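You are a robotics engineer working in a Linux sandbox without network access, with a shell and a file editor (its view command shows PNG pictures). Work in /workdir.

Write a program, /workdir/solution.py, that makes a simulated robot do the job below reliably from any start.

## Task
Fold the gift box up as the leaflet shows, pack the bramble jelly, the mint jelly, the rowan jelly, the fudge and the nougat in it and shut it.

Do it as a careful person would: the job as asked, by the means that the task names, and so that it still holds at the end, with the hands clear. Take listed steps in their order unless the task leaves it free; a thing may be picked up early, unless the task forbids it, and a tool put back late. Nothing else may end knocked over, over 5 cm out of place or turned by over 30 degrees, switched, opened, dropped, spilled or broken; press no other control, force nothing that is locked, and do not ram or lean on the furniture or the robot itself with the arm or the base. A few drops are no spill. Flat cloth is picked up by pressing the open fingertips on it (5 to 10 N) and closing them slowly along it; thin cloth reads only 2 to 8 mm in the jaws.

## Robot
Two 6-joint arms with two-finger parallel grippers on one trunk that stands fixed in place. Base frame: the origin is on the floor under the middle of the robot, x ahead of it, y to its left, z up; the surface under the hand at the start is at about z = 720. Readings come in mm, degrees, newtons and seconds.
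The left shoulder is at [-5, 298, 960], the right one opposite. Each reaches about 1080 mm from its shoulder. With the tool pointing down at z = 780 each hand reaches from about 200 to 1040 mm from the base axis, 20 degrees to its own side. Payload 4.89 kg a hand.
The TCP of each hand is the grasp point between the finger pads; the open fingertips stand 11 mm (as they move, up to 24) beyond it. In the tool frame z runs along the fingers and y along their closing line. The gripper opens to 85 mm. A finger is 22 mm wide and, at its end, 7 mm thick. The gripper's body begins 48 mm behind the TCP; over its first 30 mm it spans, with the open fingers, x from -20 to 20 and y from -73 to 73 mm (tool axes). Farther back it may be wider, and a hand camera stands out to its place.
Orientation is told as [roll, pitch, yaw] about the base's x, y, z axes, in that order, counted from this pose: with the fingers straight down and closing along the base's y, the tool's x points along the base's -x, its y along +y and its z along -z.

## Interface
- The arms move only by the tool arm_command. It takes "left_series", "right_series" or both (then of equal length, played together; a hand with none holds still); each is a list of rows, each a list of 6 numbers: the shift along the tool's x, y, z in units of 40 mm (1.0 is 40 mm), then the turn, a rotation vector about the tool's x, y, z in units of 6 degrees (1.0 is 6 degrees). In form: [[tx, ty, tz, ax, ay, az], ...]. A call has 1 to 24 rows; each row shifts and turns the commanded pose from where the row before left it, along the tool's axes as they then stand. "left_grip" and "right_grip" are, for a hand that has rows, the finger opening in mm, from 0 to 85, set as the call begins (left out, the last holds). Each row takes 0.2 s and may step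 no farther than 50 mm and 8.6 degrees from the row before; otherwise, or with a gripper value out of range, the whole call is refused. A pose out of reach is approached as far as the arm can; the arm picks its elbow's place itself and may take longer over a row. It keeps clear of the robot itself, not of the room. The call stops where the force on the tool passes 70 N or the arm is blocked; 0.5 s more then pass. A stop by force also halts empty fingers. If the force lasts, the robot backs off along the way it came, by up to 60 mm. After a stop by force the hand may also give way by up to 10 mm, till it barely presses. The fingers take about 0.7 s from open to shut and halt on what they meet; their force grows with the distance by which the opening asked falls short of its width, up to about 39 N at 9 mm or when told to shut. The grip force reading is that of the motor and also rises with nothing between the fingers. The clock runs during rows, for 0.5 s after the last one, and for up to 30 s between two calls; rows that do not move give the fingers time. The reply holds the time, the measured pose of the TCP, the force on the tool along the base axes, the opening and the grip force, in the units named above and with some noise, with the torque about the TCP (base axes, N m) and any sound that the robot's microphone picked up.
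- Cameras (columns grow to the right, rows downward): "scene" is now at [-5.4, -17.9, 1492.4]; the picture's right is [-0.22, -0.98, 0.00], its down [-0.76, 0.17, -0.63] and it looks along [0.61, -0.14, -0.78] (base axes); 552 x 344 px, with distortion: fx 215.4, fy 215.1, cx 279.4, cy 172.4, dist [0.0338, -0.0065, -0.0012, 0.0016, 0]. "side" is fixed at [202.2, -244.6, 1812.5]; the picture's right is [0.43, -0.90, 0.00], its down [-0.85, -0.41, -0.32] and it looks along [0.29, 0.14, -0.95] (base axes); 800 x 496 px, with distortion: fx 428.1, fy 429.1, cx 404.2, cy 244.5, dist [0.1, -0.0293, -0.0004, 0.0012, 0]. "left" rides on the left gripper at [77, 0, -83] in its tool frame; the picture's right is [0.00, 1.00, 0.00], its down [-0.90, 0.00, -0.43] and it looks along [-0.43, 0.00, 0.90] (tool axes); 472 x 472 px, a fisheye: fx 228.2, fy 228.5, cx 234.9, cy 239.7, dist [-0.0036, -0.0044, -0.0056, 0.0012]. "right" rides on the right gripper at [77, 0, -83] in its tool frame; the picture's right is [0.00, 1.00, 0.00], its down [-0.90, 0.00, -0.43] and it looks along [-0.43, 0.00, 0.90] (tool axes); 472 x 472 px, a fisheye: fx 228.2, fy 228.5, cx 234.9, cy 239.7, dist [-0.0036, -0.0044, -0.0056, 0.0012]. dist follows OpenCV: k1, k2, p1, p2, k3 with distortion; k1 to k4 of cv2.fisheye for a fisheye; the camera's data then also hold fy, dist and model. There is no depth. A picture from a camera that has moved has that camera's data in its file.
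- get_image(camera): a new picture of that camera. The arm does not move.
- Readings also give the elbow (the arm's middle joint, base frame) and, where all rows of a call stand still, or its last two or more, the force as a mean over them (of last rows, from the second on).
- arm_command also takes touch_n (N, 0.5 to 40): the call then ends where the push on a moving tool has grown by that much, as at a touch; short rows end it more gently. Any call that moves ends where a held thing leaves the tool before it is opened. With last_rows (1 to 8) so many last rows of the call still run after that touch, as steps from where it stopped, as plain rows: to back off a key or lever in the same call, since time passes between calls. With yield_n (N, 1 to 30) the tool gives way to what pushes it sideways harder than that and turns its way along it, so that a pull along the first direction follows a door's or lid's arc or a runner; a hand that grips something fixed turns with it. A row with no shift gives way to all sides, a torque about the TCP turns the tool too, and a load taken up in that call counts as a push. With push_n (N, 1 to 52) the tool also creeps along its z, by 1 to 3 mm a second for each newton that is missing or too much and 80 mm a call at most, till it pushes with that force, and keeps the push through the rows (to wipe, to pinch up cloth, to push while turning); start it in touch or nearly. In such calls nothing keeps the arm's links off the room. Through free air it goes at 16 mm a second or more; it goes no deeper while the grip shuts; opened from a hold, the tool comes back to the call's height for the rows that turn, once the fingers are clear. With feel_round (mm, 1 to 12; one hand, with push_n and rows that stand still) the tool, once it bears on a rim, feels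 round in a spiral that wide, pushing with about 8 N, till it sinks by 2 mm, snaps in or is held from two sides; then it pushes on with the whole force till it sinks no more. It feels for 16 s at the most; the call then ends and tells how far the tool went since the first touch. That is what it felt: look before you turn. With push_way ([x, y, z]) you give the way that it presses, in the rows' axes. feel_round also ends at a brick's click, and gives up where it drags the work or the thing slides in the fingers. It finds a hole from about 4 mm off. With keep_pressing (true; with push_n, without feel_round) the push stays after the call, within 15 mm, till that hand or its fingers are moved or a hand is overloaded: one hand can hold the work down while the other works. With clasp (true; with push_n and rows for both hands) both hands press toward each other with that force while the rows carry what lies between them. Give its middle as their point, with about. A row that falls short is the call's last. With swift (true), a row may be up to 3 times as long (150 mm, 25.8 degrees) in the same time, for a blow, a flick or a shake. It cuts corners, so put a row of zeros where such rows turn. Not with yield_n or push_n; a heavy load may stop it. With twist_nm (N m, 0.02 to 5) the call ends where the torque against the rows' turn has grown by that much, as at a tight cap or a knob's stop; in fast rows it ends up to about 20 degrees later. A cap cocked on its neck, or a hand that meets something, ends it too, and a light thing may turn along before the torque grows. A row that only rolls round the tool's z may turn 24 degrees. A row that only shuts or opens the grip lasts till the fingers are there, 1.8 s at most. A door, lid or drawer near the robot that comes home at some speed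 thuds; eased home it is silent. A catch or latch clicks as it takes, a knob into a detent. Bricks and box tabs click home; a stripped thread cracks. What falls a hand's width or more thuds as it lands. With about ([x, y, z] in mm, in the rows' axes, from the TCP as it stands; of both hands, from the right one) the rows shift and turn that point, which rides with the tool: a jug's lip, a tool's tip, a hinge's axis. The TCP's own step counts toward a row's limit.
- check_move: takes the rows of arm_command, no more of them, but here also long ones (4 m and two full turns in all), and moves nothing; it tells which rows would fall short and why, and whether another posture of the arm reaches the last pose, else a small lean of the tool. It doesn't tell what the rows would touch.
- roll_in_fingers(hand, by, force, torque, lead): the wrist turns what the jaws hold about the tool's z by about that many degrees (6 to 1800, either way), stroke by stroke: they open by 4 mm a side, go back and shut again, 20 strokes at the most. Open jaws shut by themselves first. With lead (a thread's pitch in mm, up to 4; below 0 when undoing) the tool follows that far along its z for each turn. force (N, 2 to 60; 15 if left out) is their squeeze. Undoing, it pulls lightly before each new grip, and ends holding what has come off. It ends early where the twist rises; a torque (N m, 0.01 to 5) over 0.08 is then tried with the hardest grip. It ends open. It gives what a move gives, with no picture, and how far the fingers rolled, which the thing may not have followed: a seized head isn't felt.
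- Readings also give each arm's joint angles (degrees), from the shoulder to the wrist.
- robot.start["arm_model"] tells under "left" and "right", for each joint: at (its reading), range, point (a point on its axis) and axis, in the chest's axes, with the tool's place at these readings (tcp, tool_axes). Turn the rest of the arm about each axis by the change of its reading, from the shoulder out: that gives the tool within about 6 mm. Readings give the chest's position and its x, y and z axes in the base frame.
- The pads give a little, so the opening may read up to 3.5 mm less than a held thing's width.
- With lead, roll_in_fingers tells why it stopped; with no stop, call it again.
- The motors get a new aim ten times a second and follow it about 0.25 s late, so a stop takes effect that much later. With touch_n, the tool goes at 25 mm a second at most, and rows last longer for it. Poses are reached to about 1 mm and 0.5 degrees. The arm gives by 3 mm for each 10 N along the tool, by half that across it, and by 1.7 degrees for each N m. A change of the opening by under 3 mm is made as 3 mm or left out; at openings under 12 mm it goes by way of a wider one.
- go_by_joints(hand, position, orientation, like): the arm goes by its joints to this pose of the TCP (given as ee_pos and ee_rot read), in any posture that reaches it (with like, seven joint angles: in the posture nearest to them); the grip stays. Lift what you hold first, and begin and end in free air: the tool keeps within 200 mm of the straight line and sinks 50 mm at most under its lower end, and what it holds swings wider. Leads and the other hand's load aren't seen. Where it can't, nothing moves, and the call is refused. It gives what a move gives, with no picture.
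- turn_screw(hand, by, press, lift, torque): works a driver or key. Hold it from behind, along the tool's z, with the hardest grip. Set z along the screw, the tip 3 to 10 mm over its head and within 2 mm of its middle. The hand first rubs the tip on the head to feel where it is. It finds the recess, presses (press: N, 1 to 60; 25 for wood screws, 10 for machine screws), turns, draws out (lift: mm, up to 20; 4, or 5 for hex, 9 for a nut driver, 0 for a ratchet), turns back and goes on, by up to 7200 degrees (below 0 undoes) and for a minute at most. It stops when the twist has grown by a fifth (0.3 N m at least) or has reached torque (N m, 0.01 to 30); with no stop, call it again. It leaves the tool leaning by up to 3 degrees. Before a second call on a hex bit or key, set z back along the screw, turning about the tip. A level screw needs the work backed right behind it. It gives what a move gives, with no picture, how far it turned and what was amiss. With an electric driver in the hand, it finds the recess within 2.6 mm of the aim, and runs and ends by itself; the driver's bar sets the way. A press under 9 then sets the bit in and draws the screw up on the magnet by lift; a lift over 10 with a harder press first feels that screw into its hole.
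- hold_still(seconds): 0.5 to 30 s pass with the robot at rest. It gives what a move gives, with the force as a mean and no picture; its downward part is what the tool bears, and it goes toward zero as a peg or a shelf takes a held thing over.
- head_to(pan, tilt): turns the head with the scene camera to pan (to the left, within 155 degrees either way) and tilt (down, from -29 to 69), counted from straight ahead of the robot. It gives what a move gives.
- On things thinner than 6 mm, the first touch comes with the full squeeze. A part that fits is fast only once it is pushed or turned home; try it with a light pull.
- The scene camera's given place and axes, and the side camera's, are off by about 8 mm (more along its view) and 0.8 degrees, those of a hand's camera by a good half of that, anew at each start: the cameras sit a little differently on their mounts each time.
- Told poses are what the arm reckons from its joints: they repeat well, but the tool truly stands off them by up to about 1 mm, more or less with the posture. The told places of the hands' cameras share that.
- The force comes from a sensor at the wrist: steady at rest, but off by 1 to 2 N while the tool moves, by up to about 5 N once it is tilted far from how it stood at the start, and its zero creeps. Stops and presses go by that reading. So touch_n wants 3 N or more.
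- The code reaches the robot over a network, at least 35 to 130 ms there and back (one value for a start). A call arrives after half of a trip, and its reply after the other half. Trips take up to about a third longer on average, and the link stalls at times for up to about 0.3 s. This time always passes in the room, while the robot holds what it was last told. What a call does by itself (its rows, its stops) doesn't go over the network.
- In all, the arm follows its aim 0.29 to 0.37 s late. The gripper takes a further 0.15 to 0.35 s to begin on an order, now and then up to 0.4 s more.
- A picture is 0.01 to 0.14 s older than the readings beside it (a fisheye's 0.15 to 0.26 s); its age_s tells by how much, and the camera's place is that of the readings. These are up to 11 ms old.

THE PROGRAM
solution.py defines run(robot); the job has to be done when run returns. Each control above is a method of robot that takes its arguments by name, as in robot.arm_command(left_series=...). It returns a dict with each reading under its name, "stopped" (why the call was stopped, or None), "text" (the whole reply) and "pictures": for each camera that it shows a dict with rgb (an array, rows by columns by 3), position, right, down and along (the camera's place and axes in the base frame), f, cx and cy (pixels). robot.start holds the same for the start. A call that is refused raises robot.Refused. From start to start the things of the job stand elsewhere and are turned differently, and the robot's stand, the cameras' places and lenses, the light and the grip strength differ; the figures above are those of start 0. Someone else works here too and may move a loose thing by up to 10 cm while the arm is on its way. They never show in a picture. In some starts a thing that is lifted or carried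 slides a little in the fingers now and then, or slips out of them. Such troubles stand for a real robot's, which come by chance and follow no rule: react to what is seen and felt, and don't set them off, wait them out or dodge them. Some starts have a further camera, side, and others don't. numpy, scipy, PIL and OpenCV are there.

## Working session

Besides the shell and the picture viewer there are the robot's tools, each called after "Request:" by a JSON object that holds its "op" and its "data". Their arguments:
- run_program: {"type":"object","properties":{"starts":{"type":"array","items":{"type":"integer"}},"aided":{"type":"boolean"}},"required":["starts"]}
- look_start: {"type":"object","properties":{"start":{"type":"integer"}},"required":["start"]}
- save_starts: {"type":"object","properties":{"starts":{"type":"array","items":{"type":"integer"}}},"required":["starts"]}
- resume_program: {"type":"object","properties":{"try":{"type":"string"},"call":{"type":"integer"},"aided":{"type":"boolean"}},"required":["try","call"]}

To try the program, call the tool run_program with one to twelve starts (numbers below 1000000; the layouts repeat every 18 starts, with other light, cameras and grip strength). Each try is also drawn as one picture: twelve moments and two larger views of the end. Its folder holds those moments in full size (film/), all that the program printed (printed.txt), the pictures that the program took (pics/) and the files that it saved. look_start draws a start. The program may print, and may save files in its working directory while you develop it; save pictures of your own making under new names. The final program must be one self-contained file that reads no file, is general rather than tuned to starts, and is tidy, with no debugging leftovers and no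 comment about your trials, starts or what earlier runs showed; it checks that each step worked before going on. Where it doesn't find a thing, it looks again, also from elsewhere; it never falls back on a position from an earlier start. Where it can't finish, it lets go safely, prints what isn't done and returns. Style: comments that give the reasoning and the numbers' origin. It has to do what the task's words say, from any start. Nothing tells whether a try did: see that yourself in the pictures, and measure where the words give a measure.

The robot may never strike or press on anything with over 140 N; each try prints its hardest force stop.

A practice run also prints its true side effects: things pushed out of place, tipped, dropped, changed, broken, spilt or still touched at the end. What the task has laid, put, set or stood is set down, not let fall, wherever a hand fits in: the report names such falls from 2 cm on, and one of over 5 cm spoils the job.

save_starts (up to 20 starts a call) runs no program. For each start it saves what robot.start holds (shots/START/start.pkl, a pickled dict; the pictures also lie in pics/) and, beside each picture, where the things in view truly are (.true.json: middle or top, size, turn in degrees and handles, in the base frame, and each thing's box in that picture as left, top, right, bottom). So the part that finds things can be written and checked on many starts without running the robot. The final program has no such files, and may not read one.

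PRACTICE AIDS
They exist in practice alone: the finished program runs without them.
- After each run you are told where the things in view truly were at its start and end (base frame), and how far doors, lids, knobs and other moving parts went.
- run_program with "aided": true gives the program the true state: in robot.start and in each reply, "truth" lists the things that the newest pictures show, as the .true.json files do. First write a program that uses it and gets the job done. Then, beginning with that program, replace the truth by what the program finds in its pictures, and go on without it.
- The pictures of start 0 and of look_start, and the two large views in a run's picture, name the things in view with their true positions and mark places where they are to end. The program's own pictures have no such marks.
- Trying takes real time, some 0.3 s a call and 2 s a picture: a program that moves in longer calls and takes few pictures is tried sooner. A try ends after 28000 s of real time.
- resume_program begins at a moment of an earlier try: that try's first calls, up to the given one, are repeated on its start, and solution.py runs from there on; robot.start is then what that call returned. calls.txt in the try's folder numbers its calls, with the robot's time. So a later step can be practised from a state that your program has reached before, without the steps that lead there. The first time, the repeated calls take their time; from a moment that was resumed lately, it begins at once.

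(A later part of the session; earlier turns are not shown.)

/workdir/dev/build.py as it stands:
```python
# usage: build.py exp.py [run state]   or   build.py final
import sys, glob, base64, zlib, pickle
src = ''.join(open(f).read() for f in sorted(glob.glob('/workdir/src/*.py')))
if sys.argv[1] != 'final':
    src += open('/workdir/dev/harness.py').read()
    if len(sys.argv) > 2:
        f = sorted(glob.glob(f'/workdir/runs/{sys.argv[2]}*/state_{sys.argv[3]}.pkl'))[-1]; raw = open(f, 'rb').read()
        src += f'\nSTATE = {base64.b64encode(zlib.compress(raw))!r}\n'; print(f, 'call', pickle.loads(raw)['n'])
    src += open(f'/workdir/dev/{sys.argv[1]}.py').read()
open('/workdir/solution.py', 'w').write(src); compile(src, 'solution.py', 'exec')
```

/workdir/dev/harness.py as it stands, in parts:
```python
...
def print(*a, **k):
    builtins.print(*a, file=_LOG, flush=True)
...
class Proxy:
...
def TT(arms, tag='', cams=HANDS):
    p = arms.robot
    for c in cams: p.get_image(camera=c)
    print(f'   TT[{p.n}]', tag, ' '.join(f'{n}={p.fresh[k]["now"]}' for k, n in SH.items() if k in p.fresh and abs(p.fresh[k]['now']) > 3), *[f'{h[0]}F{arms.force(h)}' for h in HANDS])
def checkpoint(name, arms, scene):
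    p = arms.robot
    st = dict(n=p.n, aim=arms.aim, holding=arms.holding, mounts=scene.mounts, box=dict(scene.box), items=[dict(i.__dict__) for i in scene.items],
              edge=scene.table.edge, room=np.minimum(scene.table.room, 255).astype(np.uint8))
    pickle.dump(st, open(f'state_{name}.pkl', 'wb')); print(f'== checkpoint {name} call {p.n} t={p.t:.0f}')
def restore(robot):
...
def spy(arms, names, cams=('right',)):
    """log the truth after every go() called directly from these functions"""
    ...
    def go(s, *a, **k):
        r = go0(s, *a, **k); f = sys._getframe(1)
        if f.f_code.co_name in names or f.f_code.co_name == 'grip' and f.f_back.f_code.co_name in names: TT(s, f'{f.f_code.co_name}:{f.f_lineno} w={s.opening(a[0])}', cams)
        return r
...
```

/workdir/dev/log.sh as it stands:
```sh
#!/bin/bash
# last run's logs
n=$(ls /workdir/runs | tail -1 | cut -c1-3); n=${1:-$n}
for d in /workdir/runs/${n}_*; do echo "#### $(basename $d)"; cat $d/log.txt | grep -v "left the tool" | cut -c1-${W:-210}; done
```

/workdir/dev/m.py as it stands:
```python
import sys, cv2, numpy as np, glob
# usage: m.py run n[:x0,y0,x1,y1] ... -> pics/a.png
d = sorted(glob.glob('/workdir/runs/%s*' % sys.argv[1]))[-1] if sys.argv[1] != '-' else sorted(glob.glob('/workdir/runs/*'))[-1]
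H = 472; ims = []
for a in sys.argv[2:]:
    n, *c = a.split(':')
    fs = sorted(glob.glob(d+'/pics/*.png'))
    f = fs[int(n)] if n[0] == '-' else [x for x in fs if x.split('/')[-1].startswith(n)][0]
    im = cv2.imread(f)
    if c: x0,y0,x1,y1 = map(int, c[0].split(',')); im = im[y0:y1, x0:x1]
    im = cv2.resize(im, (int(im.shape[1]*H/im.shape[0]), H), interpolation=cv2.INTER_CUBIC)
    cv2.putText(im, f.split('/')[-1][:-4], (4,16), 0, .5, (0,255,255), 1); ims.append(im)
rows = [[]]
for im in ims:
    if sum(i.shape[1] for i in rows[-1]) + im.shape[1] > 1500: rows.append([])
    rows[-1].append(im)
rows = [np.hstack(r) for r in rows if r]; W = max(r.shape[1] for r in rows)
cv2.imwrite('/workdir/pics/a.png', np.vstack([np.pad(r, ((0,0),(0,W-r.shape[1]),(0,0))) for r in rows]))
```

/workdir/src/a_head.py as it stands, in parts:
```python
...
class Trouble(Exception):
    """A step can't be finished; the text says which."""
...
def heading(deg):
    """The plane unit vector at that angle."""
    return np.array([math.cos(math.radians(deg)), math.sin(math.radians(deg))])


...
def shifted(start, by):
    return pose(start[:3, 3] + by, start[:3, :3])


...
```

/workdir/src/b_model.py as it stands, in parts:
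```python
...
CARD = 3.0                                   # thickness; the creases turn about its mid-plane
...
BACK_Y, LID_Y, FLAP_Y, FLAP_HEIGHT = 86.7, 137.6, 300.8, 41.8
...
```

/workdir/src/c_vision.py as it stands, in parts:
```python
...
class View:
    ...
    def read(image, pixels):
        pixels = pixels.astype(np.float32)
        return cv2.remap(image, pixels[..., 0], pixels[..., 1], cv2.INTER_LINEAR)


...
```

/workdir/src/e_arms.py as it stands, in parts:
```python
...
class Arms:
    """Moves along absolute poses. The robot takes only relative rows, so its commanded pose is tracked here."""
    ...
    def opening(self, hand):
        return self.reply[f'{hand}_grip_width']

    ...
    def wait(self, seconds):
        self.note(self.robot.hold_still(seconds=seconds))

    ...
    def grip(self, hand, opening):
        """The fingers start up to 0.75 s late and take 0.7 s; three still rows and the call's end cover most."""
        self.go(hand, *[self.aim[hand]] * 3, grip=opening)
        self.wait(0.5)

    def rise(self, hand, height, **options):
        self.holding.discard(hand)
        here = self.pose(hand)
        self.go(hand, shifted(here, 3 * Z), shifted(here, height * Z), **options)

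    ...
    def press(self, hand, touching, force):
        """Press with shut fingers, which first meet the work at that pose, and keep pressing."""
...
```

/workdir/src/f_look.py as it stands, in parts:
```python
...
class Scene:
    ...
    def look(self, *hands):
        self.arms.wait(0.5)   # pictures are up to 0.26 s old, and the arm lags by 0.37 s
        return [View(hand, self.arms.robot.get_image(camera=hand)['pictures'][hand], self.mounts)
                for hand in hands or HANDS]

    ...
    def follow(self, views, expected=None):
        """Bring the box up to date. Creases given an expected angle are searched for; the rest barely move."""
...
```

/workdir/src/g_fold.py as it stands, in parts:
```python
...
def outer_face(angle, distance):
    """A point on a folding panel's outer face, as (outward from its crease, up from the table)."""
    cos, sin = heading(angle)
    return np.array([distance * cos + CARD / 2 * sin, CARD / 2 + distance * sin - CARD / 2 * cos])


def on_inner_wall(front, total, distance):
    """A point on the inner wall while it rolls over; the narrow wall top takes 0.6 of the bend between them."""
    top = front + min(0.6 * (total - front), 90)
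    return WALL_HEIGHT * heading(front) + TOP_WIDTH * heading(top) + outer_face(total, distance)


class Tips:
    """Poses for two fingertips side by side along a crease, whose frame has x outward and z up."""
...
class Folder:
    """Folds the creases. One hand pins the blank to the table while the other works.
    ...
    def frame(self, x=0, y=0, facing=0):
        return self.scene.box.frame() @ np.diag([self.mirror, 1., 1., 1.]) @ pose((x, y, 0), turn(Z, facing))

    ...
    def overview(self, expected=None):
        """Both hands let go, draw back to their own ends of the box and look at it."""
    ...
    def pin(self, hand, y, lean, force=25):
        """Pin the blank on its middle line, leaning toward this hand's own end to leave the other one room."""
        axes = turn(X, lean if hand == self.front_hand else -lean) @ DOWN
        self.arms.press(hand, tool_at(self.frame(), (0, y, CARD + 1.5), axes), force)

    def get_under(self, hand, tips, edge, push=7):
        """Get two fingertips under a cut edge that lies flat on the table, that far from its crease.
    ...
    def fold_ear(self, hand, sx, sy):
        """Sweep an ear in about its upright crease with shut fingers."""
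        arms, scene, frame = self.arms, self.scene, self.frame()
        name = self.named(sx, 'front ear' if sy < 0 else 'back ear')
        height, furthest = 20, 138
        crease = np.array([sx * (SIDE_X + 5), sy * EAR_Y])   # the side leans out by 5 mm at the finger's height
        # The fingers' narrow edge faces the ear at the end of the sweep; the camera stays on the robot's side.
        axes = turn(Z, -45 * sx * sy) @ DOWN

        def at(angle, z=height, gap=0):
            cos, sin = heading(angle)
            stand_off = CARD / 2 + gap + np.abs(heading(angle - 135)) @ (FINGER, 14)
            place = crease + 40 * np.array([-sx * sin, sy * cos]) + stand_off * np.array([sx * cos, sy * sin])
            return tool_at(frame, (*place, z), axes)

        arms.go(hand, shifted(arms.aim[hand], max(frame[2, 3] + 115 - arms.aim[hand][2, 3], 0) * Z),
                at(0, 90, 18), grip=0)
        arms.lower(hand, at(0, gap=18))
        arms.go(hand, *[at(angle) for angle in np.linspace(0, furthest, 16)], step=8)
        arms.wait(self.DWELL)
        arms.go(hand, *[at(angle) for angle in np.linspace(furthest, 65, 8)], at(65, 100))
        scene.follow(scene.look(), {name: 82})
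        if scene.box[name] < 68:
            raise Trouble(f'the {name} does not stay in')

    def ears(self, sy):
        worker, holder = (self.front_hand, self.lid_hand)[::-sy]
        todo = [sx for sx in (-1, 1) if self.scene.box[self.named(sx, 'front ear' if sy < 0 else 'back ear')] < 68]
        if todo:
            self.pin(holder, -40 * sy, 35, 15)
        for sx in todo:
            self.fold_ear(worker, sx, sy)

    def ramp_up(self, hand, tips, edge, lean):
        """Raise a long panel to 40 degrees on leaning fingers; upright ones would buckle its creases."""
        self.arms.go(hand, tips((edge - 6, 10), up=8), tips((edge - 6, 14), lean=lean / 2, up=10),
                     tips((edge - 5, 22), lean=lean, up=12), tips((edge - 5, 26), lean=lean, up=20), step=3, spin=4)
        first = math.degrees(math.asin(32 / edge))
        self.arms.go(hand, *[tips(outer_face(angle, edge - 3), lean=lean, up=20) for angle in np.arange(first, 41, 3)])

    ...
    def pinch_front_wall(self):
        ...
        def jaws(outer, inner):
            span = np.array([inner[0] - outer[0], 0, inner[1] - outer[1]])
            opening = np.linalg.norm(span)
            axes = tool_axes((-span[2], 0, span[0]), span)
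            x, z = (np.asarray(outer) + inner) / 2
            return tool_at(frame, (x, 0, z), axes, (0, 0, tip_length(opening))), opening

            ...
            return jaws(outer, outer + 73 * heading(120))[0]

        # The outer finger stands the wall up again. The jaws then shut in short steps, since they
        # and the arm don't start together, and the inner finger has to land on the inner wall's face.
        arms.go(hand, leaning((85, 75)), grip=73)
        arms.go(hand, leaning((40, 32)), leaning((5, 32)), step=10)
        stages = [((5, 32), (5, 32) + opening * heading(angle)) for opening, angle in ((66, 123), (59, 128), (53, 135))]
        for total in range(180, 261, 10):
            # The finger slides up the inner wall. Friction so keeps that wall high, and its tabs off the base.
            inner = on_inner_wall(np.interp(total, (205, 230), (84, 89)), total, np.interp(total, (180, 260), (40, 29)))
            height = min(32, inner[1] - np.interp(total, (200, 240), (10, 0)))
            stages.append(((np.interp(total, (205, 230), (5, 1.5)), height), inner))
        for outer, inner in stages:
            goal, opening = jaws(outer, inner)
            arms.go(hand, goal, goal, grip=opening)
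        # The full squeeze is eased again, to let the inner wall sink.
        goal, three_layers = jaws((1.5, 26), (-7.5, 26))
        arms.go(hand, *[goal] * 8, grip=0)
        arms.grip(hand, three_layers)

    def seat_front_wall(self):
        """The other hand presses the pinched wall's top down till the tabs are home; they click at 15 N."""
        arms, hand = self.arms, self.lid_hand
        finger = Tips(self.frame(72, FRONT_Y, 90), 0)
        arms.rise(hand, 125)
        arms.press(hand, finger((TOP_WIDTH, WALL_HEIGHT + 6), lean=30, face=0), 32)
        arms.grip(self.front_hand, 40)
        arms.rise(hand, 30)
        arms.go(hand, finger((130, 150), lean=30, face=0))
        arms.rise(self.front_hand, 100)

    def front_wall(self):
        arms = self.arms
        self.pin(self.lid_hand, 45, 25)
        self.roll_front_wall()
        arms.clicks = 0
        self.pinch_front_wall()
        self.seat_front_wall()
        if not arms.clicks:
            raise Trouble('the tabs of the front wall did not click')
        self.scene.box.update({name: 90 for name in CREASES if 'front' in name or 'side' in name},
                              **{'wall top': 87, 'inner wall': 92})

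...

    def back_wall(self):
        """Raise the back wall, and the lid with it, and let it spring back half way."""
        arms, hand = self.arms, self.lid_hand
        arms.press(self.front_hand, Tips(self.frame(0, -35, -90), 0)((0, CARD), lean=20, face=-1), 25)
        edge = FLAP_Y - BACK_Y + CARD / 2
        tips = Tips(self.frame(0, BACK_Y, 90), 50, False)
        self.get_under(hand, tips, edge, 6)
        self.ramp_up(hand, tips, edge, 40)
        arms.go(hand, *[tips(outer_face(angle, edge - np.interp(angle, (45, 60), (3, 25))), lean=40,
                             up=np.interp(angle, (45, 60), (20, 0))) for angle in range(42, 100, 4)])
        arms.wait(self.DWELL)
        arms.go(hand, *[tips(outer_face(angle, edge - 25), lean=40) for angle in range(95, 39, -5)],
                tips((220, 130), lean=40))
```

```bash
cd /workdir; python3 - <<'E'
p='src/g_fold.py'; s=open(p).read()
s=s.replace('''            # The finger slides up the inner wall. Friction so keeps that wall high, and its tabs off the base.
            inner = on_inner_wall(np.interp(total, (205, 230), (84, 89)), total, np.interp(total, (180, 260), (40, 29)))
''','''            inner = on_inner_wall(np.interp(total, (205, 230), (83, 89)), total, np.interp(total, (180, 200), (36, 40)))
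''')
s=s.replace('''        # The full squeeze is eased again, to let the inner wall sink.
        goal, three_layers = jaws((1.5, 26), (-7.5, 26))
        arms.go(hand, *[goal] * 8, grip=0)
        arms.grip(hand, three_layers)
''','''        # The tabs now scrape over the base, which takes the full squeeze for about 10 s.
        arms.go(hand, jaws((1.5, 17), (-7.5, 17))[0], grip=0)
''')
s=s.replace('''        arms.rise(hand, 125)
        arms.press(''','''        arms.rise(hand, 125)
        for sway in (-2, 2) * 8:
            if arms.opening(self.front_hand) < 10.5:   # three layers of card read 9.2
                break
            arms.go(self.front_hand, *[shifted(arms.aim[self.front_hand], sway * Z)] * 8)
        arms.press(''')
open(p,'w').write(s)
E
python3 dev/build.py x2 033 wall
```

```text
/workdir/runs/033_start13/state_wall.pkl call 139
```

Request:
{"op": "resume_program", "data": {"try": "033_start13", "call": 139, "aided": true}}

```text
start 13: the program ran to its end; ended at 608 s after 165 calls; force stops 0; side effects: gift box is still touched; picture: runs/041_start13/film.png
truly, at the start (base frame, mm): gift box middle [712.0, -84.0, 721.0], turned -2.0 degrees; bramble jelly middle [566.0, -392.0, 741.0], turned 47.0 degrees; gift box inside top [712.0, -83.0, 723.0], turned -2.0 degrees; mint jelly middle [852.0, -454.0, 741.0], turned -39.0 degrees; rowan jelly middle [759.0, -348.0, 741.0], turned 115.0 degrees; fudge middle [606.0, 310.0, 732.0], turned -125.0 degrees; nougat middle [900.0, 342.0, 732.0], turned 74.0 degrees; gift box left lid wing middle [608.0, 142.0, 721.0], turned to 0.0 degrees (shut 90.0, open 0.0); gift box left back ear middle [594.0, 31.0, 721.0], turned to 0.0 degrees (shut 90.0, open 0.0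); gift box lid middle [720.0, 135.0, 721.0], turned to 0.0 degrees (shut 90.0, open 0.0); gift box back wall middle [716.0, 28.0, 721.0], turned to -0.0 degrees (shut 90.0, open 0.0); gift box left side middle [590.0, -80.0, 721.0], turned to 0.0 degrees (shut 90.0, open 0.0); gift box left front ear middle [586.0, -193.0, 721.0], turned to -0.0 degrees (shut 90.0, open 0.0); gift box inner wall middle [706.0, -254.0, 721.0], turned to -0.0 degrees (shut 90.0, open 0.0); gift box lid flap middle [723.0, 237.0, 721.0], turned to 0.0 degrees (shut 90.0, open 0.0); gift box wall top middle [707.0, -226.0, 721.0], turned to -0.0 degrees (shut 90.0, open 0.0)
truly, at the end (base frame, mm): gift box middle [709.0, -86.0, 721.0], turned 0.0 degrees; bramble jelly middle [566.0, -392.0, 741.0], turned 47.0 degrees; gift box inside top [709.0, -85.0, 723.0], turned 0.0 degrees; mint jelly middle [852.0, -454.0, 741.0], turned -39.0 degrees; rowan jelly middle [759.0, -348.0, 741.0], turned 115.0 degrees; fudge middle [606.0, 310.0, 732.0], turned -125.0 degrees; nougat middle [900.0, 342.0, 732.0], turned 74.0 degrees; gift box inner wall middle [708.0, -166.0, 747.0], turned to 85.1 degrees (shut 90.0, open 0.0); gift box front wall middle [708.0, -173.0, 747.0], turned to 89.5 degrees (shut 90.0, open 0.0); gift box wall top middle [708.0, -170.0, 772.0], turned to 94.1 degrees (shut 90.0, open 0.0); gift box lid flap middle [711.0, 173.0, 842.0], turned to 76.3 degrees (shut 90.0, open 0.0); gift box right front ear middle [775.0, -170.0, 747.0], turned to 89.6 degrees (shut 90.0, open 0.0); gift box left front ear middle [641.0, -169.0, 747.0], turned to 89.6 degrees (shut 90.0, open 0.0); gift box right side middle [805.0, -87.0, 747.0], turned to 89.6 degrees (shut 90.0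, open 0.0); gift box left side middle [612.0, -86.0, 747.0], turned to 89.6 degrees (shut 90.0, open 0.0); gift box right back ear middle [778.0, 0.0, 747.0], turned to 81.7 degrees (shut 90.0, open 0.0)
truly, parts that move: gift box left lid wing turns from 90 (shut) to 0 (open) degrees: 0 at the start, 0 to 146.5 on the way, 86.8 at the end; gift box left back ear turns from 90 (shut) to 0 (open) degrees: 0 at the start, 0 to 82.5 on the way, 82.3 at the end; gift box lid turns from 90 (shut) to 0 (open) degrees: 0 at the start, 0 to 86.1 on the way, 85.8 at the end; gift box back wall turns from 90 (shut) to 0 (open) degrees: -0 at the start, -0.1 to -0 on the way, -0 at the end; gift box left side turns from 90 (shut) to 0 (open) degrees: 0 at the start, 0 to 90 on the way, 89.6 at the end; gift box left front ear turns from 90 (shut) to 0 (open) degrees: -0 at the start, -0 to 113.8 on the way, 89.6 at the end; gift box inner wall turns from 90 (shut) to 0 (open) degrees: -0 at the start, -0 to 108.9 on the way, 85.1 at the end; gift box lid flap turns from 90 (shut) to 0 (open) degrees: 0 at the start, 0 to 150.4 on the way, 76.3 at the end
```

```bash
cd /workdir; dev/log.sh | sed 's/LBE=[0-9./]* RBE=[0-9./]*//' | tail -n +16
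```

```text
   TT[189] pinch_front_wall:941 w=35.9 LS=88.5 LFE=91.9 RFE=91.9  FW=89.6 WT=82.6 IW=53.4 lF[-0.1  4.3 24.7] rF[ 2.8 -2.4  3.2]
   TT[191] pinch_front_wall:941 w=30.3 LS=89.2 LFE=91.9 RFE=91.9  FW=90.0 WT=89.6 IW=55.5 lF[-0.2  3.9 25.2] rF[ 1.9 -3.   5.5]
   TT[193] pinch_front_wall:941 w=24.4 LS=90.0 LFE=91.3 RFE=91.3  FW=89.8 WT=95.6 IW=60.6 lF[-0.2  4.2 25. ] rF[-0.6 -3.6  5.5]
   TT[195] pinch_front_wall:941 w=21.8 LS=89.8 LFE=89.5 RFE=89.5  FW=88.8 WT=95.0 IW=65.1 lF[-0.1  4.4 24.8] rF[-0.6 -0.4  7.9]
   TT[197] pinch_front_wall:943 w=20.4 LS=89.7 LFE=89.5 RFE=89.5  FW=88.8 WT=89.0 IW=73.8 lF[ 0.   1.1 25.3] rF[2.1 6.8 1. ]
   TT[200] seat_front_wall:953 w=19.2 LS=88.8 RS=88.8 LFE=89.5 RFE=89.5  FW=88.7 WT=84.7 IW=80.2 lF[-0.7  0.7  0.3] rF[-1.   0.5  8.1]
   TT[202] seat_front_wall:953 w=15.5 LS=88.3 RS=88.3 LFE=89.5 RFE=89.5  FW=89.1 WT=74.9 IW=95.7 lF[-0.6  0.8  0.1] rF[-0.2 -1.8  4.2]
   TT[204] seat_front_wall:953 w=14.1 LS=88.3 RS=88.2 LFE=89.6 RFE=89.6  FW=89.3 WT=72.5 IW=100.1 lF[-0.5  0.9  0.2] rF[-1.4 -1.5  7.6]
   TT[206] seat_front_wall:953 w=9.2 LS=88.4 RS=88.4 LFE=89.6 RFE=89.6  FW=90.0 WT=71.2 IW=108.9 lF[-0.6  1.   0.2] rF[0.3 0.1 0.5]
   TT[208] press:601 w=0.0 LS=88.4 RS=88.4 LFE=89.6 RFE=89.6  FW=90.0 WT=71.7 IW=108.4 lF[-0.8  1.6  0.7] rF[-0.7  0.3  1.6]
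   TT[211] press:604 w=0.0 LS=88.5 RS=88.5 LFE=89.6 RFE=89.6  FW=89.9 WT=73.7 IW=106.5 lF[-7.7  5.  25.7] rF[ 4.7 -0.2 -2.8]
   TT[213] press:610 w=0.0 LS=88.6 RS=88.6 LFE=89.6 RFE=89.6  FW=90.0 WT=75.8 IW=104.5 lF[-2.3  2.7 28.5] rF[ 2.7 -0.7 -1.1]
   TT[215] press:610 w=0.0 LS=88.7 RS=88.7 LFE=89.6 RFE=89.6  FW=90.0 WT=76.7 IW=103.7 lF[-0.4  2.7 29.7] rF[ 2.5 -0.6 -1.3]
   TT[217] press:610 w=0.0 LS=88.7 RS=88.7 LFE=89.6 RFE=89.6  FW=90.0 WT=78.0 IW=102.4 lF[-1.2  2.9 33.1] rF[ 2.6 -0.7 -0.9]
   [218] front_wall:966>seat_front_wall:955>grip:586 heard: click, click
   TT[219] grip:586 w=40.3 LS=89.6 RS=89.6 LFE=89.6 RFE=89.6  FW=90.0 WT=93.2 IW=86.0 lF[-0.9  3.4 30.2] rF[ 0.1 -0.3 -0.6]
   TT[223] seat_front_wall:957 w=0.0 LS=89.7 RS=89.7 LFE=89.6 RFE=89.6  FW=89.5 WT=94.4 IW=84.8 lF[-0.4  1.4  1.1] rF[-0.3  0.2  0.2]
[229] t=419 overview:773 0.79 box 710.9 -82.6 719.6 -0.3 (err 1.9 0.4 -0.3) LS=91 RS=90 LFE=90/90 RFE=90/90  FW=90/90 WT=87/94 IW=92/85
== checkpoint wings call 229 t=419
[250] t=470 wings_and_flap:980>fold_panel:831 0.62 box 710.1 -82.2 719.6 -1.6 (err 1.1 0.8 0.4) LS=89/90 RS=90/90 LFE=90 RFE=90  FW=89 WT=87 IW=92 LW=86/87
[266] t=510 wings_and_flap:980>fold_panel:831 0.70 box 708.8 -81.3 719.6 -0.8 (err 1.8 0.7 0.2) LS=89/90 RS=89/90 LFE=90 RFE=90  FW=89 WT=87 IW=92 LW=86/87 RW=85/86
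[282] t=552 wings_and_flap:982>fold_panel:831 0.62 box 710.9 -83.2 719.6 -0.3 (err 1.9 0.8 0.7) LS=89/90 RS=90/90 LFE=90 RFE=90  FW=89 WT=87 IW=92 LW=87/87 RW=84/86 FL=92/89
[287] t=559 overview:773 0.78 box 710.5 -84.3 719.6 -0.3 (err 1.5 -0.3 -0.3) LS=90 RS=90 LFE=90/90 RFE=90/90  FW=89/90 WT=87/94 IW=92/85 LW=87/87 RW=85/86 FL=90/89
== checkpoint back call 287 t=559
   TT[304]  LS=89.6 RS=89.6 LFE=89.6 RFE=89.6 RBE=81.7 FW=89.5 WT=94.1 IW=85.1 FL=76.3 lF[-1.3  1.9  1.3] rF[-1.5 -3.8 22.6]
== checkpoint end call 304 t=608
```

```bash
cd /workdir; python3 - <<'E'
import cv2, glob, numpy as np
fs=sorted(glob.glob('runs/041_start13/film/*.png')); print(fs[-2:])
ims=[cv2.imread(f) for f in fs[-2:]]+[cv2.imread(f) for f in sorted(glob.glob('runs/041_start13/pics/*.png'))[-2:]]
ims=[cv2.resize(i,(int(i.shape[1]*450/i.shape[0]),450)) for i in ims]
r1=np.hstack(ims[:2]); r2=np.hstack(ims[2:]); W=max(r1.shape[1],r2.shape[1])
cv2.imwrite('pics/a.png', np.vstack([np.pad(r,((0,0),(0,W-r.shape[1]),(0,0))) for r in (r1,r2)]))
E
grep -c . runs/041_start13/log.txt; tail -8 runs/041_start13/log.txt | cut -c1-220; tail -18 runs/041_start13/calls.txt | tr '\n' ';'
```

```text
['runs/041_start13/film/10_578s.png', 'runs/041_start13/film/11_608s.png']
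45
   [260] wings_and_flap:980>fold_panel:829 stopped in row 7 (left hand): the held thing left the tool
[266] t=510 wings_and_flap:980>fold_panel:831 0.70 box 708.8 -81.3 719.6 -0.8 (err 1.8 0.7 0.2) LS=89/90 RS=89/90 LFE=90 RFE=90 LBE=82/82 RBE=80/82 FW=89 WT=87 IW=92 LW=86/87 RW=85/86
   [276] wings_and_flap:982>fold_panel:829 stopped in row 10 (left hand): the held thing left the tool
[282] t=552 wings_and_flap:982>fold_panel:831 0.62 box 710.9 -83.2 719.6 -0.3 (err 1.9 0.8 0.7) LS=89/90 RS=90/90 LFE=90 RFE=90 LBE=82/82 RBE=81/82 FW=89 WT=87 IW=92 LW=87/87 RW=84/86 FL=92/89
[287] t=559 overview:773 0.78 box 710.5 -84.3 719.6 -0.3 (err 1.5 -0.3 -0.3) LS=90 RS=90 LFE=90/90 RFE=90/90 LBE=82 RBE=81 FW=89/90 WT=87/94 IW=92/85 LW=87/87 RW=85/86 FL=90/89
== checkpoint back call 287 t=559
   TT[304]  LS=89.6 RS=89.6 LFE=89.6 RFE=89.6 RBE=81.7 FW=89.5 WT=94.1 IW=85.1 FL=76.3 lF[-1.3  1.9  1.3] rF[-1.5 -3.8 22.6]
== checkpoint end call 304 t=608
287 559.6 s get_image;288 562.9 s arm_command;289 566.2 s arm_command;290 568.4 s arm_command;291 569.4 s arm_command;292 572.4 s arm_command;293 576.5 s arm_command;294 577.8 s arm_command;295 579.8 s arm_command;296 582.2 s arm_command;297 584.2 s arm_command;298 588.0 s arm_command;299 591.0 s arm_command;300 594.8 s arm_command;301 603.4 s hold_still;302 607.9 s arm_command;303 608.1 s get_image;304 608.2 s get_image;
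```

View /workdir/pics/a.png

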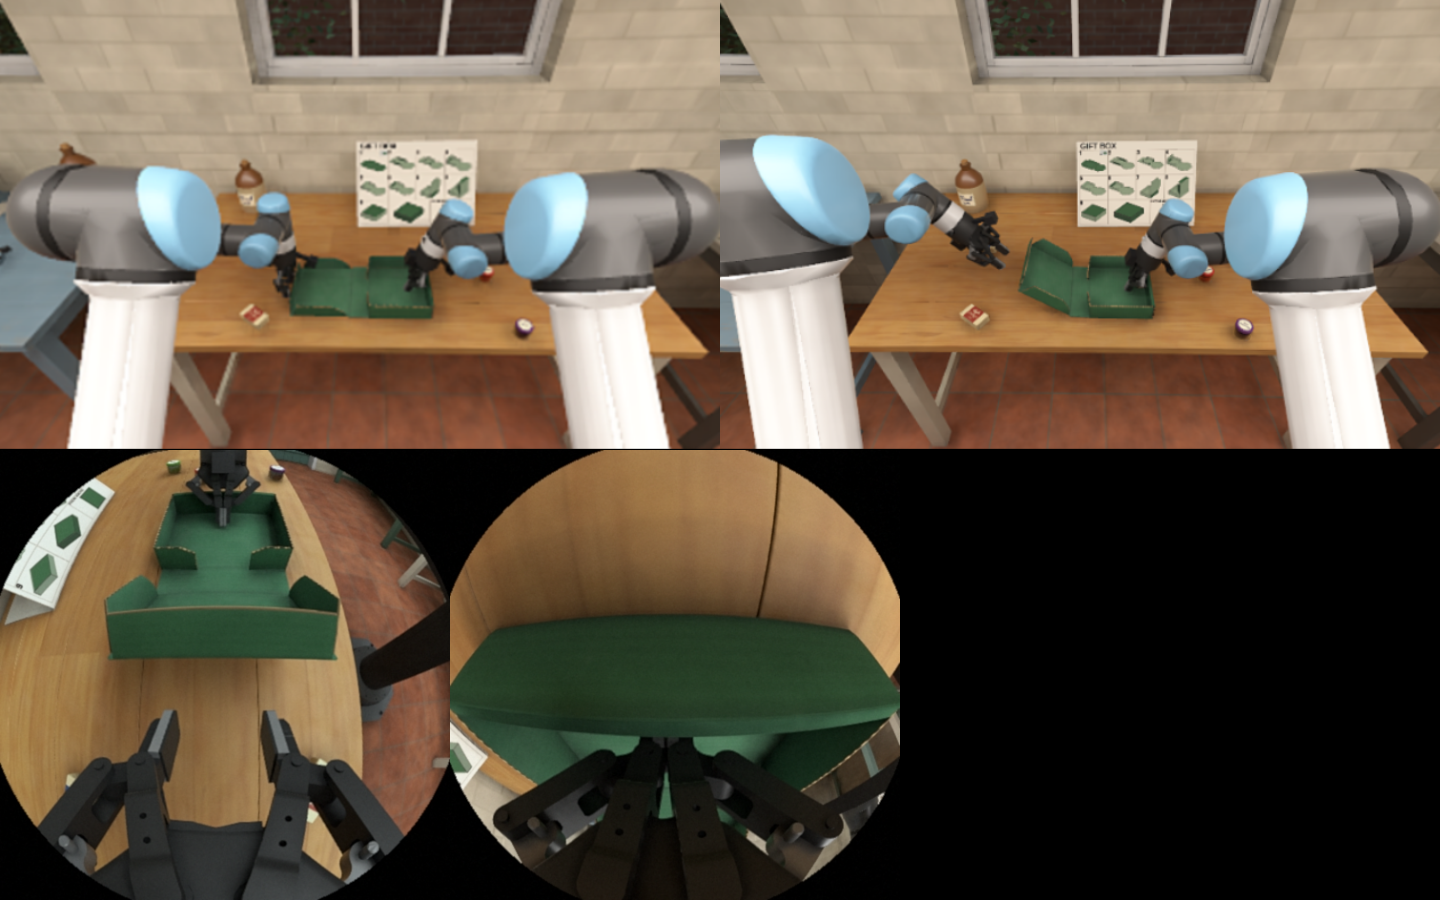

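```bash
cd /workdir; ls pics | head -30; grep -l . runs/00[2-6]*/printed.txt | head; ls runs/002*/pics runs/003*/pics | head -40
```

```text
a.png
b.png
m0.png
m1.png
runs/002_start11/printed.txt
runs/003_start13/printed.txt
runs/002_start11/pics:
000_left.json
000_left.png
000_right.json
000_right.png
000_scene.json
000_scene.png
000_side.json
000_side.png
002_left.json
002_left.png
005_left.json
005_left.png
007_left.json
007_left.png
009_left.json
009_left.png
013_left.json
013_left.png
015_left.json
015_left.png
021_left.json
021_left.png
022_side.json
022_side.png

runs/003_start13/pics:
000_left.json
000_left.png
000_right.json
000_right.png
000_scene.json
000_scene.png
000_side.json
000_side.png
001_side.json
001_side.png
015_right.json
015_right.png
018_right.json
```

```bash
cd /workdir; python3 dev/m.py 002 002 005 007 009 013 015; python3 -c "
import cv2; im=cv2.imread('pics/a.png'); cv2.imwrite('pics/a.png', cv2.resize(im,None,fx=.6,fy=.6))"
```

```text
(no output)
```

View /workdir/pics/a.png

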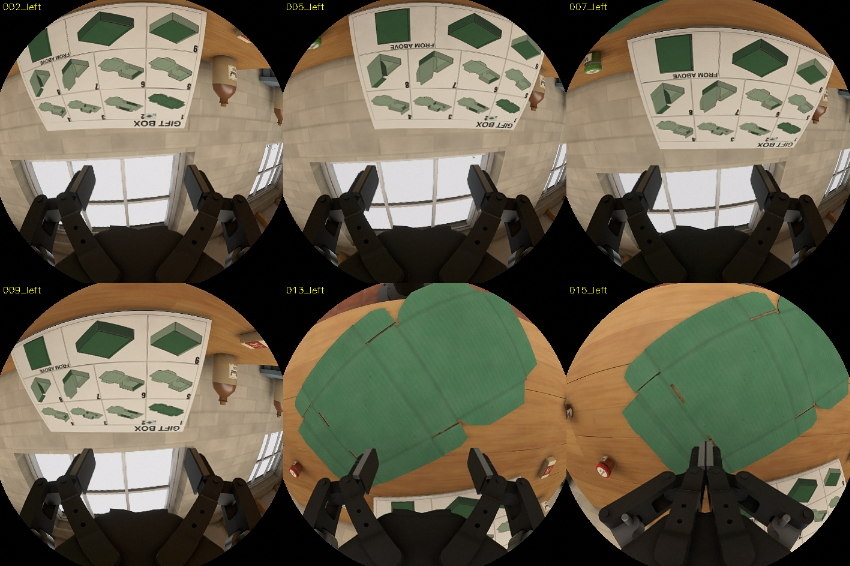

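```bash
cd /workdir; python3 -c "
import cv2; im=cv2.imread('runs/002_start11/pics/005_left.png')[0:230,90:420]; cv2.imwrite('pics/a.png', cv2.resize(im[::-1,::-1],None,fx=3.6,fy=3.6,interpolation=cv2.INTER_CUBIC))"
```

```text
(no output)
```

View /workdir/pics/a.png

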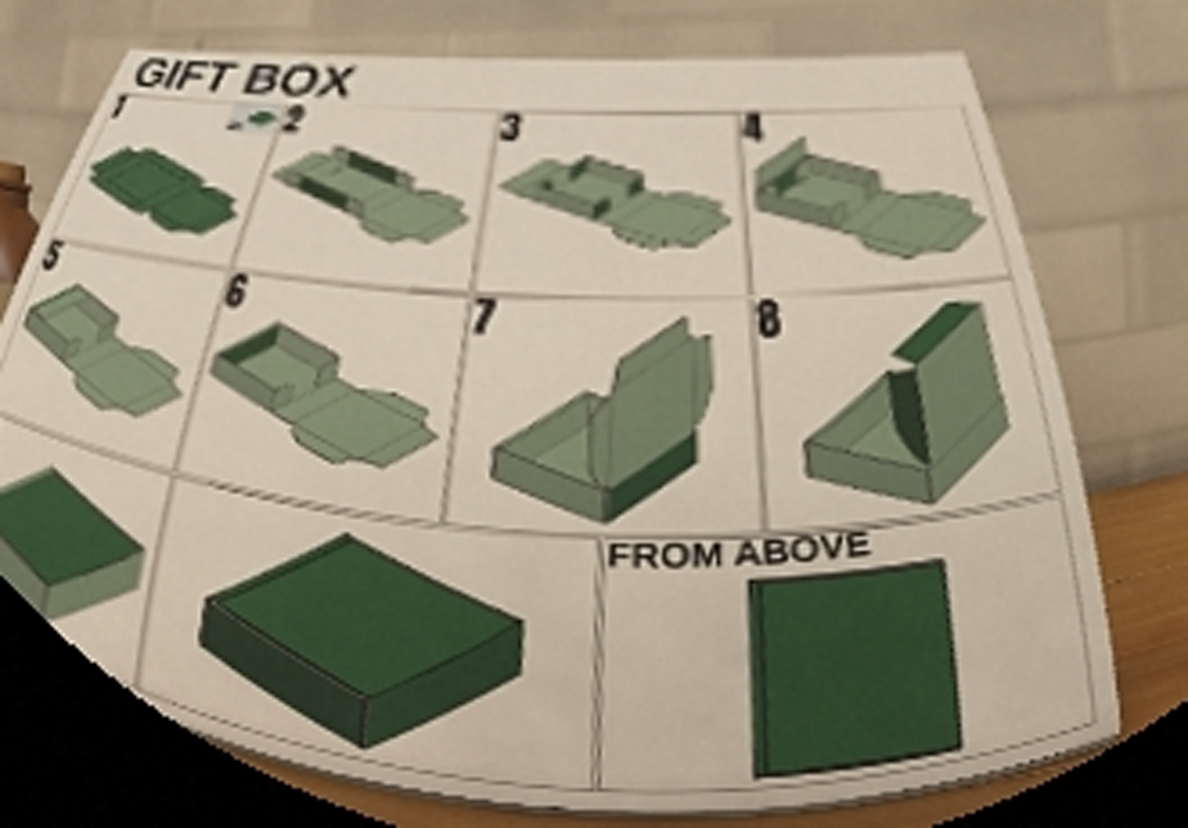

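```bash
cd /workdir; cat > dev/x3.py <<'E'
def run(robot):
    arms, scene = restore(robot); f = Folder(arms, scene); cams=('left','side','scene')
    TT(arms, 'start', cams)
    fin = Tips(f.frame(0, LID_Y, 90), 0, False)
    arms.go('left', fin((230,230)), fin((60,200)), fin((60,110)), grip=0)
    arms.go('left', *[fin(80*heading(a)+(0,3), face=0) for a in range(55,-1,-5)]); TT(arms,'flat',cams)
    arms.go('left', *[fin(80*heading(a)+(0,3), face=0) for a in range(0,60,10)]); TT(arms,'released',cams)
    arms.go('left', *[fin(80*heading(a)+(0,3), face=0) for a in range(55,-1,-5)]); arms.wait(15); TT(arms,'flat',cams)
    arms.go('left', *[fin(80*heading(a)+(0,3), face=0) for a in range(0,60,10)]); TT(arms,'released',cams)
    arms.wait(10); TT(arms,'later',cams)
E
python3 dev/build.py x3 041 end
```

```text
/workdir/runs/041_start13/state_end.pkl call 304
```

Request:
{"op": "resume_program", "data": {"try": "041_start13", "call": 304, "aided": true}}

```text
start 13: the program ran to its end; ended at 651 s after 25 calls; force stops 0; side effects: gift box is still touched; picture: runs/042_start13/film.png
truly, at the start (base frame, mm): gift box middle [712.0, -84.0, 721.0], turned -2.0 degrees; bramble jelly middle [566.0, -392.0, 741.0], turned 47.0 degrees; gift box inside top [712.0, -83.0, 723.0], turned -2.0 degrees; mint jelly middle [852.0, -454.0, 741.0], turned -39.0 degrees; rowan jelly middle [759.0, -348.0, 741.0], turned 115.0 degrees; fudge middle [606.0, 310.0, 732.0], turned -125.0 degrees; nougat middle [900.0, 342.0, 732.0], turned 74.0 degrees; gift box left lid wing middle [608.0, 142.0, 721.0], turned to 0.0 degrees (shut 90.0, open 0.0); gift box left back ear middle [594.0, 31.0, 721.0], turned to 0.0 degrees (shut 90.0, open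 0.0); gift box lid middle [720.0, 135.0, 721.0], turned to 0.0 degrees (shut 90.0, open 0.0); gift box back wall middle [716.0, 28.0, 721.0], turned to -0.0 degrees (shut 90.0, open 0.0); gift box left side middle [590.0, -80.0, 721.0], turned to 0.0 degrees (shut 90.0, open 0.0); gift box left front ear middle [586.0, -193.0, 721.0], turned to -0.0 degrees (shut 90.0, open 0.0); gift box inner wall middle [706.0, -254.0, 721.0], turned to -0.0 degrees (shut 90.0, open 0.0); gift box lid flap middle [723.0, 237.0, 721.0], turned to 0.0 degrees (shut 90.0, open 0.0); gift box wall top middle [707.0, -226.0, 721.0], turned to -0.0 degrees (shut 90.0, open 0.0)
truly, at the end (base frame, mm): gift box middle [709.0, -86.0, 721.0], turned 0.0 degrees; bramble jelly middle [566.0, -392.0, 741.0], turned 47.0 degrees; gift box inside top [709.0, -84.0, 723.0], turned 0.0 degrees; mint jelly middle [852.0, -454.0, 741.0], turned -39.0 degrees; rowan jelly middle [759.0, -348.0, 741.0], turned 115.0 degrees; fudge middle [606.0, 310.0, 732.0], turned -125.0 degrees; nougat middle [900.0, 342.0, 732.0], turned 74.0 degrees; gift box inner wall middle [708.0, -166.0, 747.0], turned to 85.1 degrees (shut 90.0, open 0.0); gift box front wall middle [708.0, -173.0, 747.0], turned to 89.5 degrees (shut 90.0, open 0.0); gift box wall top middle [708.0, -169.0, 772.0], turned to 94.1 degrees (shut 90.0, open 0.0); gift box lid middle [711.0, 133.0, 732.0], turned to 4.6 degrees (shut 90.0, open 0.0); gift box right side middle [806.0, -87.0, 747.0], turned to 89.7 degrees (shut 90.0, open 0.0); gift box left side middle [612.0, -85.0, 747.0], turned to 89.7 degrees (shut 90.0, open 0.0); gift box right lid wing middle [804.0, 133.0, 752.0], turned to 85.8 degrees (shut 90.0, open 0.0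); gift box left lid wing middle [617.0, 135.0, 752.0], turned to 86.6 degrees (shut 90.0, open 0.0); gift box back wall middle [710.0, 26.0, 722.0], turned to 1.5 degrees (shut 90.0, open 0.0)
truly, parts that move: gift box left lid wing turns from 90 (shut) to 0 (open) degrees: 0 at the start, 0 to 146.5 on the way, 86.6 at the end; gift box left back ear turns from 90 (shut) to 0 (open) degrees: 0 at the start, 0 to 82.5 on the way, 82.3 at the end; gift box lid turns from 90 (shut) to 0 (open) degrees: 0 at the start, 0 to 86.1 on the way, 4.6 at the end; gift box back wall turns from 90 (shut) to 0 (open) degrees: -0 at the start, -0.1 to 1.5 on the way, 1.5 at the end; gift box left side turns from 90 (shut) to 0 (open) degrees: 0 at the start, 0 to 90 on the way, 89.7 at the end; gift box left front ear turns from 90 (shut) to 0 (open) degrees: -0 at the start, -0 to 113.8 on the way, 89.6 at the end; gift box inner wall turns from 90 (shut) to 0 (open) degrees: -0 at the start, -0 to 108.9 on the way, 85.1 at the end; gift box lid flap turns from 90 (shut) to 0 (open) degrees: 0 at the start, 0 to 150.4 on the way, 76.3 at the end
```

```bash
cd /workdir; dev/log.sh | sed 's/LS=.*IW=[0-9./]*//'
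```

```text
#### 042_start13
   TT[307] start  FL=76.3 lF[-1.4  1.8  1.1] rF[-1.5 -4.  22.6]
   TT[312] flat  LW=86.6 RW=85.8 FL=76.3 lF[-0.4 -0.4  0.9] rF[-1.4 -4.  22.5]
   TT[316] released  LID=7.7 LW=86.6 RW=85.8 FL=76.3 lF[-0.2 -0.2 -0.6] rF[-1.  -3.6 21.9]
   TT[321] flat  LW=86.6 RW=85.8 FL=76.3 lF[-0.1 -0.2  1.3] rF[-1.2 -2.9 22.5]
   TT[325] released  LID=4.6 LW=86.6 RW=85.8 lF[-0.5 -0.3 -0.3] rF[-1.3 -2.8 22. ]
   TT[329] later  LID=4.6 LW=86.6 RW=85.8 lF[-0.5  0.1 -0.5] rF[-0.9 -2.9 22.1]
```

```bash
cd /workdir; python3 - <<'E'
p='src/g_fold.py'; s=open(p).read()
a=s.index("    def back_wall(self):")
s=s[:a]+'''    def raise_lid(self):
        """Raise the back wall, and the lid with it, up to the ears. They spring back half way."""
        arms, scene, hand = self.arms, self.scene, self.lid_hand
        arms.press(self.front_hand, Tips(self.frame(0, -35, -90), 0)((0, CARD), lean=20, face=-1), 25)
        edge = FLAP_Y - BACK_Y + (FLAP_HEIGHT if scene.box['flap'] < 35 else CARD / 2)
        tips = Tips(self.frame(0, BACK_Y, 90), 50, False)
        self.get_under(hand, tips, edge, 6)
        self.ramp_up(hand, tips, edge, 40)
        arms.go(hand, *[tips(outer_face(angle, edge - np.interp(angle, (45, 60), (3, 25))), lean=40,
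                             up=np.interp(angle, (45, 60), (20, 0))) for angle in range(42, 100, 4)])
        arms.wait(self.DWELL)
        arms.go(hand, *[tips(outer_face(angle, edge - 25), lean=40) for angle in range(95, 39, -5)],
                tips((edge + 10, 150), lean=40))
        scene.follow(scene.look(), {'back wall': 45, 'lid': 0})
        if scene.box['back wall'] < 30:
            raise Trouble('the back wall did not come up')

    def lay_lid_back(self):
        """Push the lid down on the table again, while the other hand still holds the tray."""
        arms, hand = self.arms, self.lid_hand
        finger = Tips(self.frame(0, BACK_Y, 90), 0, False)
        arms.go(hand, finger((280, 270)), finger((70, 270), face=0), grip=0)
        arms.go(hand, *[finger(135 * heading(angle) + (0, CARD), face=0) for angle in range(60, -1, -5)])
        arms.wait(self.DWELL)
        self.scene.box.update({'back wall': 0, 'lid': 0})
'''
s=s.replace("""        height, furthest = 20, 138
""","""        # A back ear that overhangs the back wall's crease would block it, so these go further.
        height, furthest = 20, 138 if sy < 0 else 150
""")
s=s.replace("""**{'wall top': 87, 'inner wall': 92})""","""**{'wall top': 92, 'inner wall': 87})""")
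open(p,'w').write(s)
E
cat > dev/x2.py <<'E'
def run(robot):
    arms, scene = restore(robot); f = Folder(arms, scene)
    try:
        f.pin(f.front_hand, -20, 20, 15); f.fold_ear(f.lid_hand, -1, 1); f.fold_ear(f.lid_hand, 1, 1)
        f.overview(); checkpoint('back', arms, scene)
        spy(arms, ('raise_lid', 'ramp_up', 'lay_lid_back'), ('scene', 'side'))
        f.raise_lid(); f.lay_lid_back(); Arms.go = GO
        f.overview({'back wall': 4}); checkpoint('wings', arms, scene)
        f.pin(f.front_hand, 175, 25); TT(arms, 'pinned', ('scene','side','left')); scene.follow(scene.look())
    except Trouble as e:
        print('TROUBLE', e); TT(arms)
GO = Arms.go
E
python3 dev/build.py x2 041 wings
```

```text
/workdir/runs/041_start13/state_wings.pkl call 229
```

Request:
{"op": "resume_program", "data": {"try": "041_start13", "call": 229, "aided": true}}

```text
start 13: the program ran to its end; ended at 572 s after 75 calls; force stops 0; side effects: gift box lid is still touched; picture: runs/043_start13/film.png
truly, at the start (base frame, mm): gift box middle [712.0, -84.0, 721.0], turned -2.0 degrees; bramble jelly middle [566.0, -392.0, 741.0], turned 47.0 degrees; gift box inside top [712.0, -83.0, 723.0], turned -2.0 degrees; mint jelly middle [852.0, -454.0, 741.0], turned -39.0 degrees; rowan jelly middle [759.0, -348.0, 741.0], turned 115.0 degrees; fudge middle [606.0, 310.0, 732.0], turned -125.0 degrees; nougat middle [900.0, 342.0, 732.0], turned 74.0 degrees; gift box left lid wing middle [608.0, 142.0, 721.0], turned to 0.0 degrees (shut 90.0, open 0.0); gift box left back ear middle [594.0, 31.0, 721.0], turned to 0.0 degrees (shut 90.0, open 0.0); gift box lid middle [720.0, 135.0, 721.0], turned to 0.0 degrees (shut 90.0, open 0.0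); gift box back wall middle [716.0, 28.0, 721.0], turned to -0.0 degrees (shut 90.0, open 0.0); gift box left side middle [590.0, -80.0, 721.0], turned to 0.0 degrees (shut 90.0, open 0.0); gift box left front ear middle [586.0, -193.0, 721.0], turned to -0.0 degrees (shut 90.0, open 0.0); gift box inner wall middle [706.0, -254.0, 721.0], turned to -0.0 degrees (shut 90.0, open 0.0); gift box lid flap middle [723.0, 237.0, 721.0], turned to 0.0 degrees (shut 90.0, open 0.0); gift box wall top middle [707.0, -226.0, 721.0], turned to -0.0 degrees (shut 90.0, open 0.0)
truly, at the end (base frame, mm): gift box middle [709.0, -86.0, 722.0], turned -1.0 degrees; bramble jelly middle [566.0, -392.0, 741.0], turned 47.0 degrees; gift box inside top [709.0, -84.0, 724.0], turned -1.0 degrees; mint jelly middle [852.0, -454.0, 741.0], turned -39.0 degrees; rowan jelly middle [759.0, -348.0, 741.0], turned 115.0 degrees; fudge middle [606.0, 310.0, 732.0], turned -125.0 degrees; nougat middle [900.0, 342.0, 732.0], turned 74.0 degrees; gift box back wall middle [710.0, 26.0, 721.0], turned to 0.4 degrees (shut 90.0, open 0.0); gift box lid middle [711.0, 133.0, 721.0], turned to 0.0 degrees (shut 90.0, open 0.0); gift box right back ear middle [778.0, -4.0, 747.0], turned to 90.4 degrees (shut 90.0, open 0.0); gift box left back ear middle [641.0, -2.0, 747.0], turned to 90.6 degrees (shut 90.0, open 0.0); gift box right lid wing middle [823.0, 135.0, 721.0], turned to 0.0 degrees (shut 90.0, open 0.0); gift box left lid wing middle [599.0, 138.0, 721.0], turned to 0.0 degrees (shut 90.0, open 0.0); gift box lid flap middle [712.0, 236.0, 722.0], turned to 1.4 degrees (shut 90.0, open 0.0); gift box right side middle [805.0, -87.0, 748.0], turned to 89.7 degrees (shut 90.0,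 open 0.0); gift box left side middle [612.0, -85.0, 748.0], turned to 89.7 degrees (shut 90.0, open 0.0)
truly, parts that move: gift box left lid wing turns from 90 (shut) to 0 (open) degrees: 0 at the start, 0 to 0 on the way, 0 at the end; gift box left back ear turns from 90 (shut) to 0 (open) degrees: 0 at the start, 0 to 152.1 on the way, 90.6 at the end; gift box lid turns from 90 (shut) to 0 (open) degrees: 0 at the start, -0.4 to 14.3 on the way, 0 at the end; gift box back wall turns from 90 (shut) to 0 (open) degrees: -0 at the start, -0.1 to 89.3 on the way, 0.4 at the end; gift box left side turns from 90 (shut) to 0 (open) degrees: 0 at the start, 0 to 90 on the way, 89.7 at the end; gift box left front ear turns from 90 (shut) to 0 (open) degrees: -0 at the start, -0 to 113.8 on the way, 89.6 at the end; gift box inner wall turns from 90 (shut) to 0 (open) degrees: -0 at the start, -0 to 108.9 on the way, 84.7 at the end; gift box lid flap turns from 90 (shut) to 0 (open) degrees: 0 at the start, 0 to 2.4 on the way, 1.4 at the end
```

```bash
cd /workdir; dev/log.sh | sed -E 's/ (LS|RS|LFE|RFE|FW|WT|IW)=[0-9./]*//g'
```

```text
#### 043_start13
[242] t=453 fold_ear:866 0.70 box 709.4 -83.5 719.6 -0.5 (err 0.4 -0.5 -0.5) LBE=86/91 RBE=82/82
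[251] t=480 fold_ear:866 0.59 box 710.5 -83.3 719.6 -0.5 (err 1.5 -0.3 -0.5) LBE=89/91 RBE=88/90
[256] t=485 overview:773 0.74 box 710.3 -83.3 719.6 -0.4 (err 1.3 -0.3 -0.4) LBE=90/91 RBE=89
== checkpoint back call 256 t=485
   TT[269] ramp_up:880 w=50.3 RBE=90.4 LID=3.6 lF[-2.   9.  10.2] rF[-1.2 -6.9 22.6]
   TT[272] ramp_up:883 w=50.0 RBE=90.4 LID=14.2 lF[-1.2  3.4  1.5] rF[-1.6 -6.4 22.8]
   TT[275] raise_lid:993 w=50.0 BW=88.2 LID=11.0 lF[-0.7  3.   1.8] rF[-1.2 -5.7 22.6]
   TT[279] raise_lid:996 w=50.0 LBE=90.6 RBE=90.4 lF[-0.9  1.9  1.1] rF[-1.7 -6.5 22.7]
[282] t=536 raise_lid:998 0.58 box 709.2 -85.0 719.6 -0.6 (err 0.2 2.0 0.4) LBE=91 RBE=89/90 BW=38
   TT[285] lay_lid_back:1006 w=0.0 LBE=90.6 RBE=90.4 lF[ 0.3  0.2 -0.4] rF[-0.9 -4.5 22.4]
   TT[288] lay_lid_back:1007 w=0.0 lF[-1.6 -0.2  3.2] rF[-1.1 -5.2 22.5]
[294] t=560 overview:773 0.75 box 710.5 -86.2 719.6 -0.5 (err 2.5 -0.2 0.5) LBE=91/91 RBE=90/90
== checkpoint wings call 294 t=560
   TT[301] pinned LBE=90.6 RBE=90.4 lF[ 0.  -0.2  0.2] rF[-0.2  0.9 22.6]
[304] t=571  0.58 box 710.1 -85.9 719.6 -0.5 (err 1.1 0.1 0.5) LBE=91/91 RBE=90/90
```

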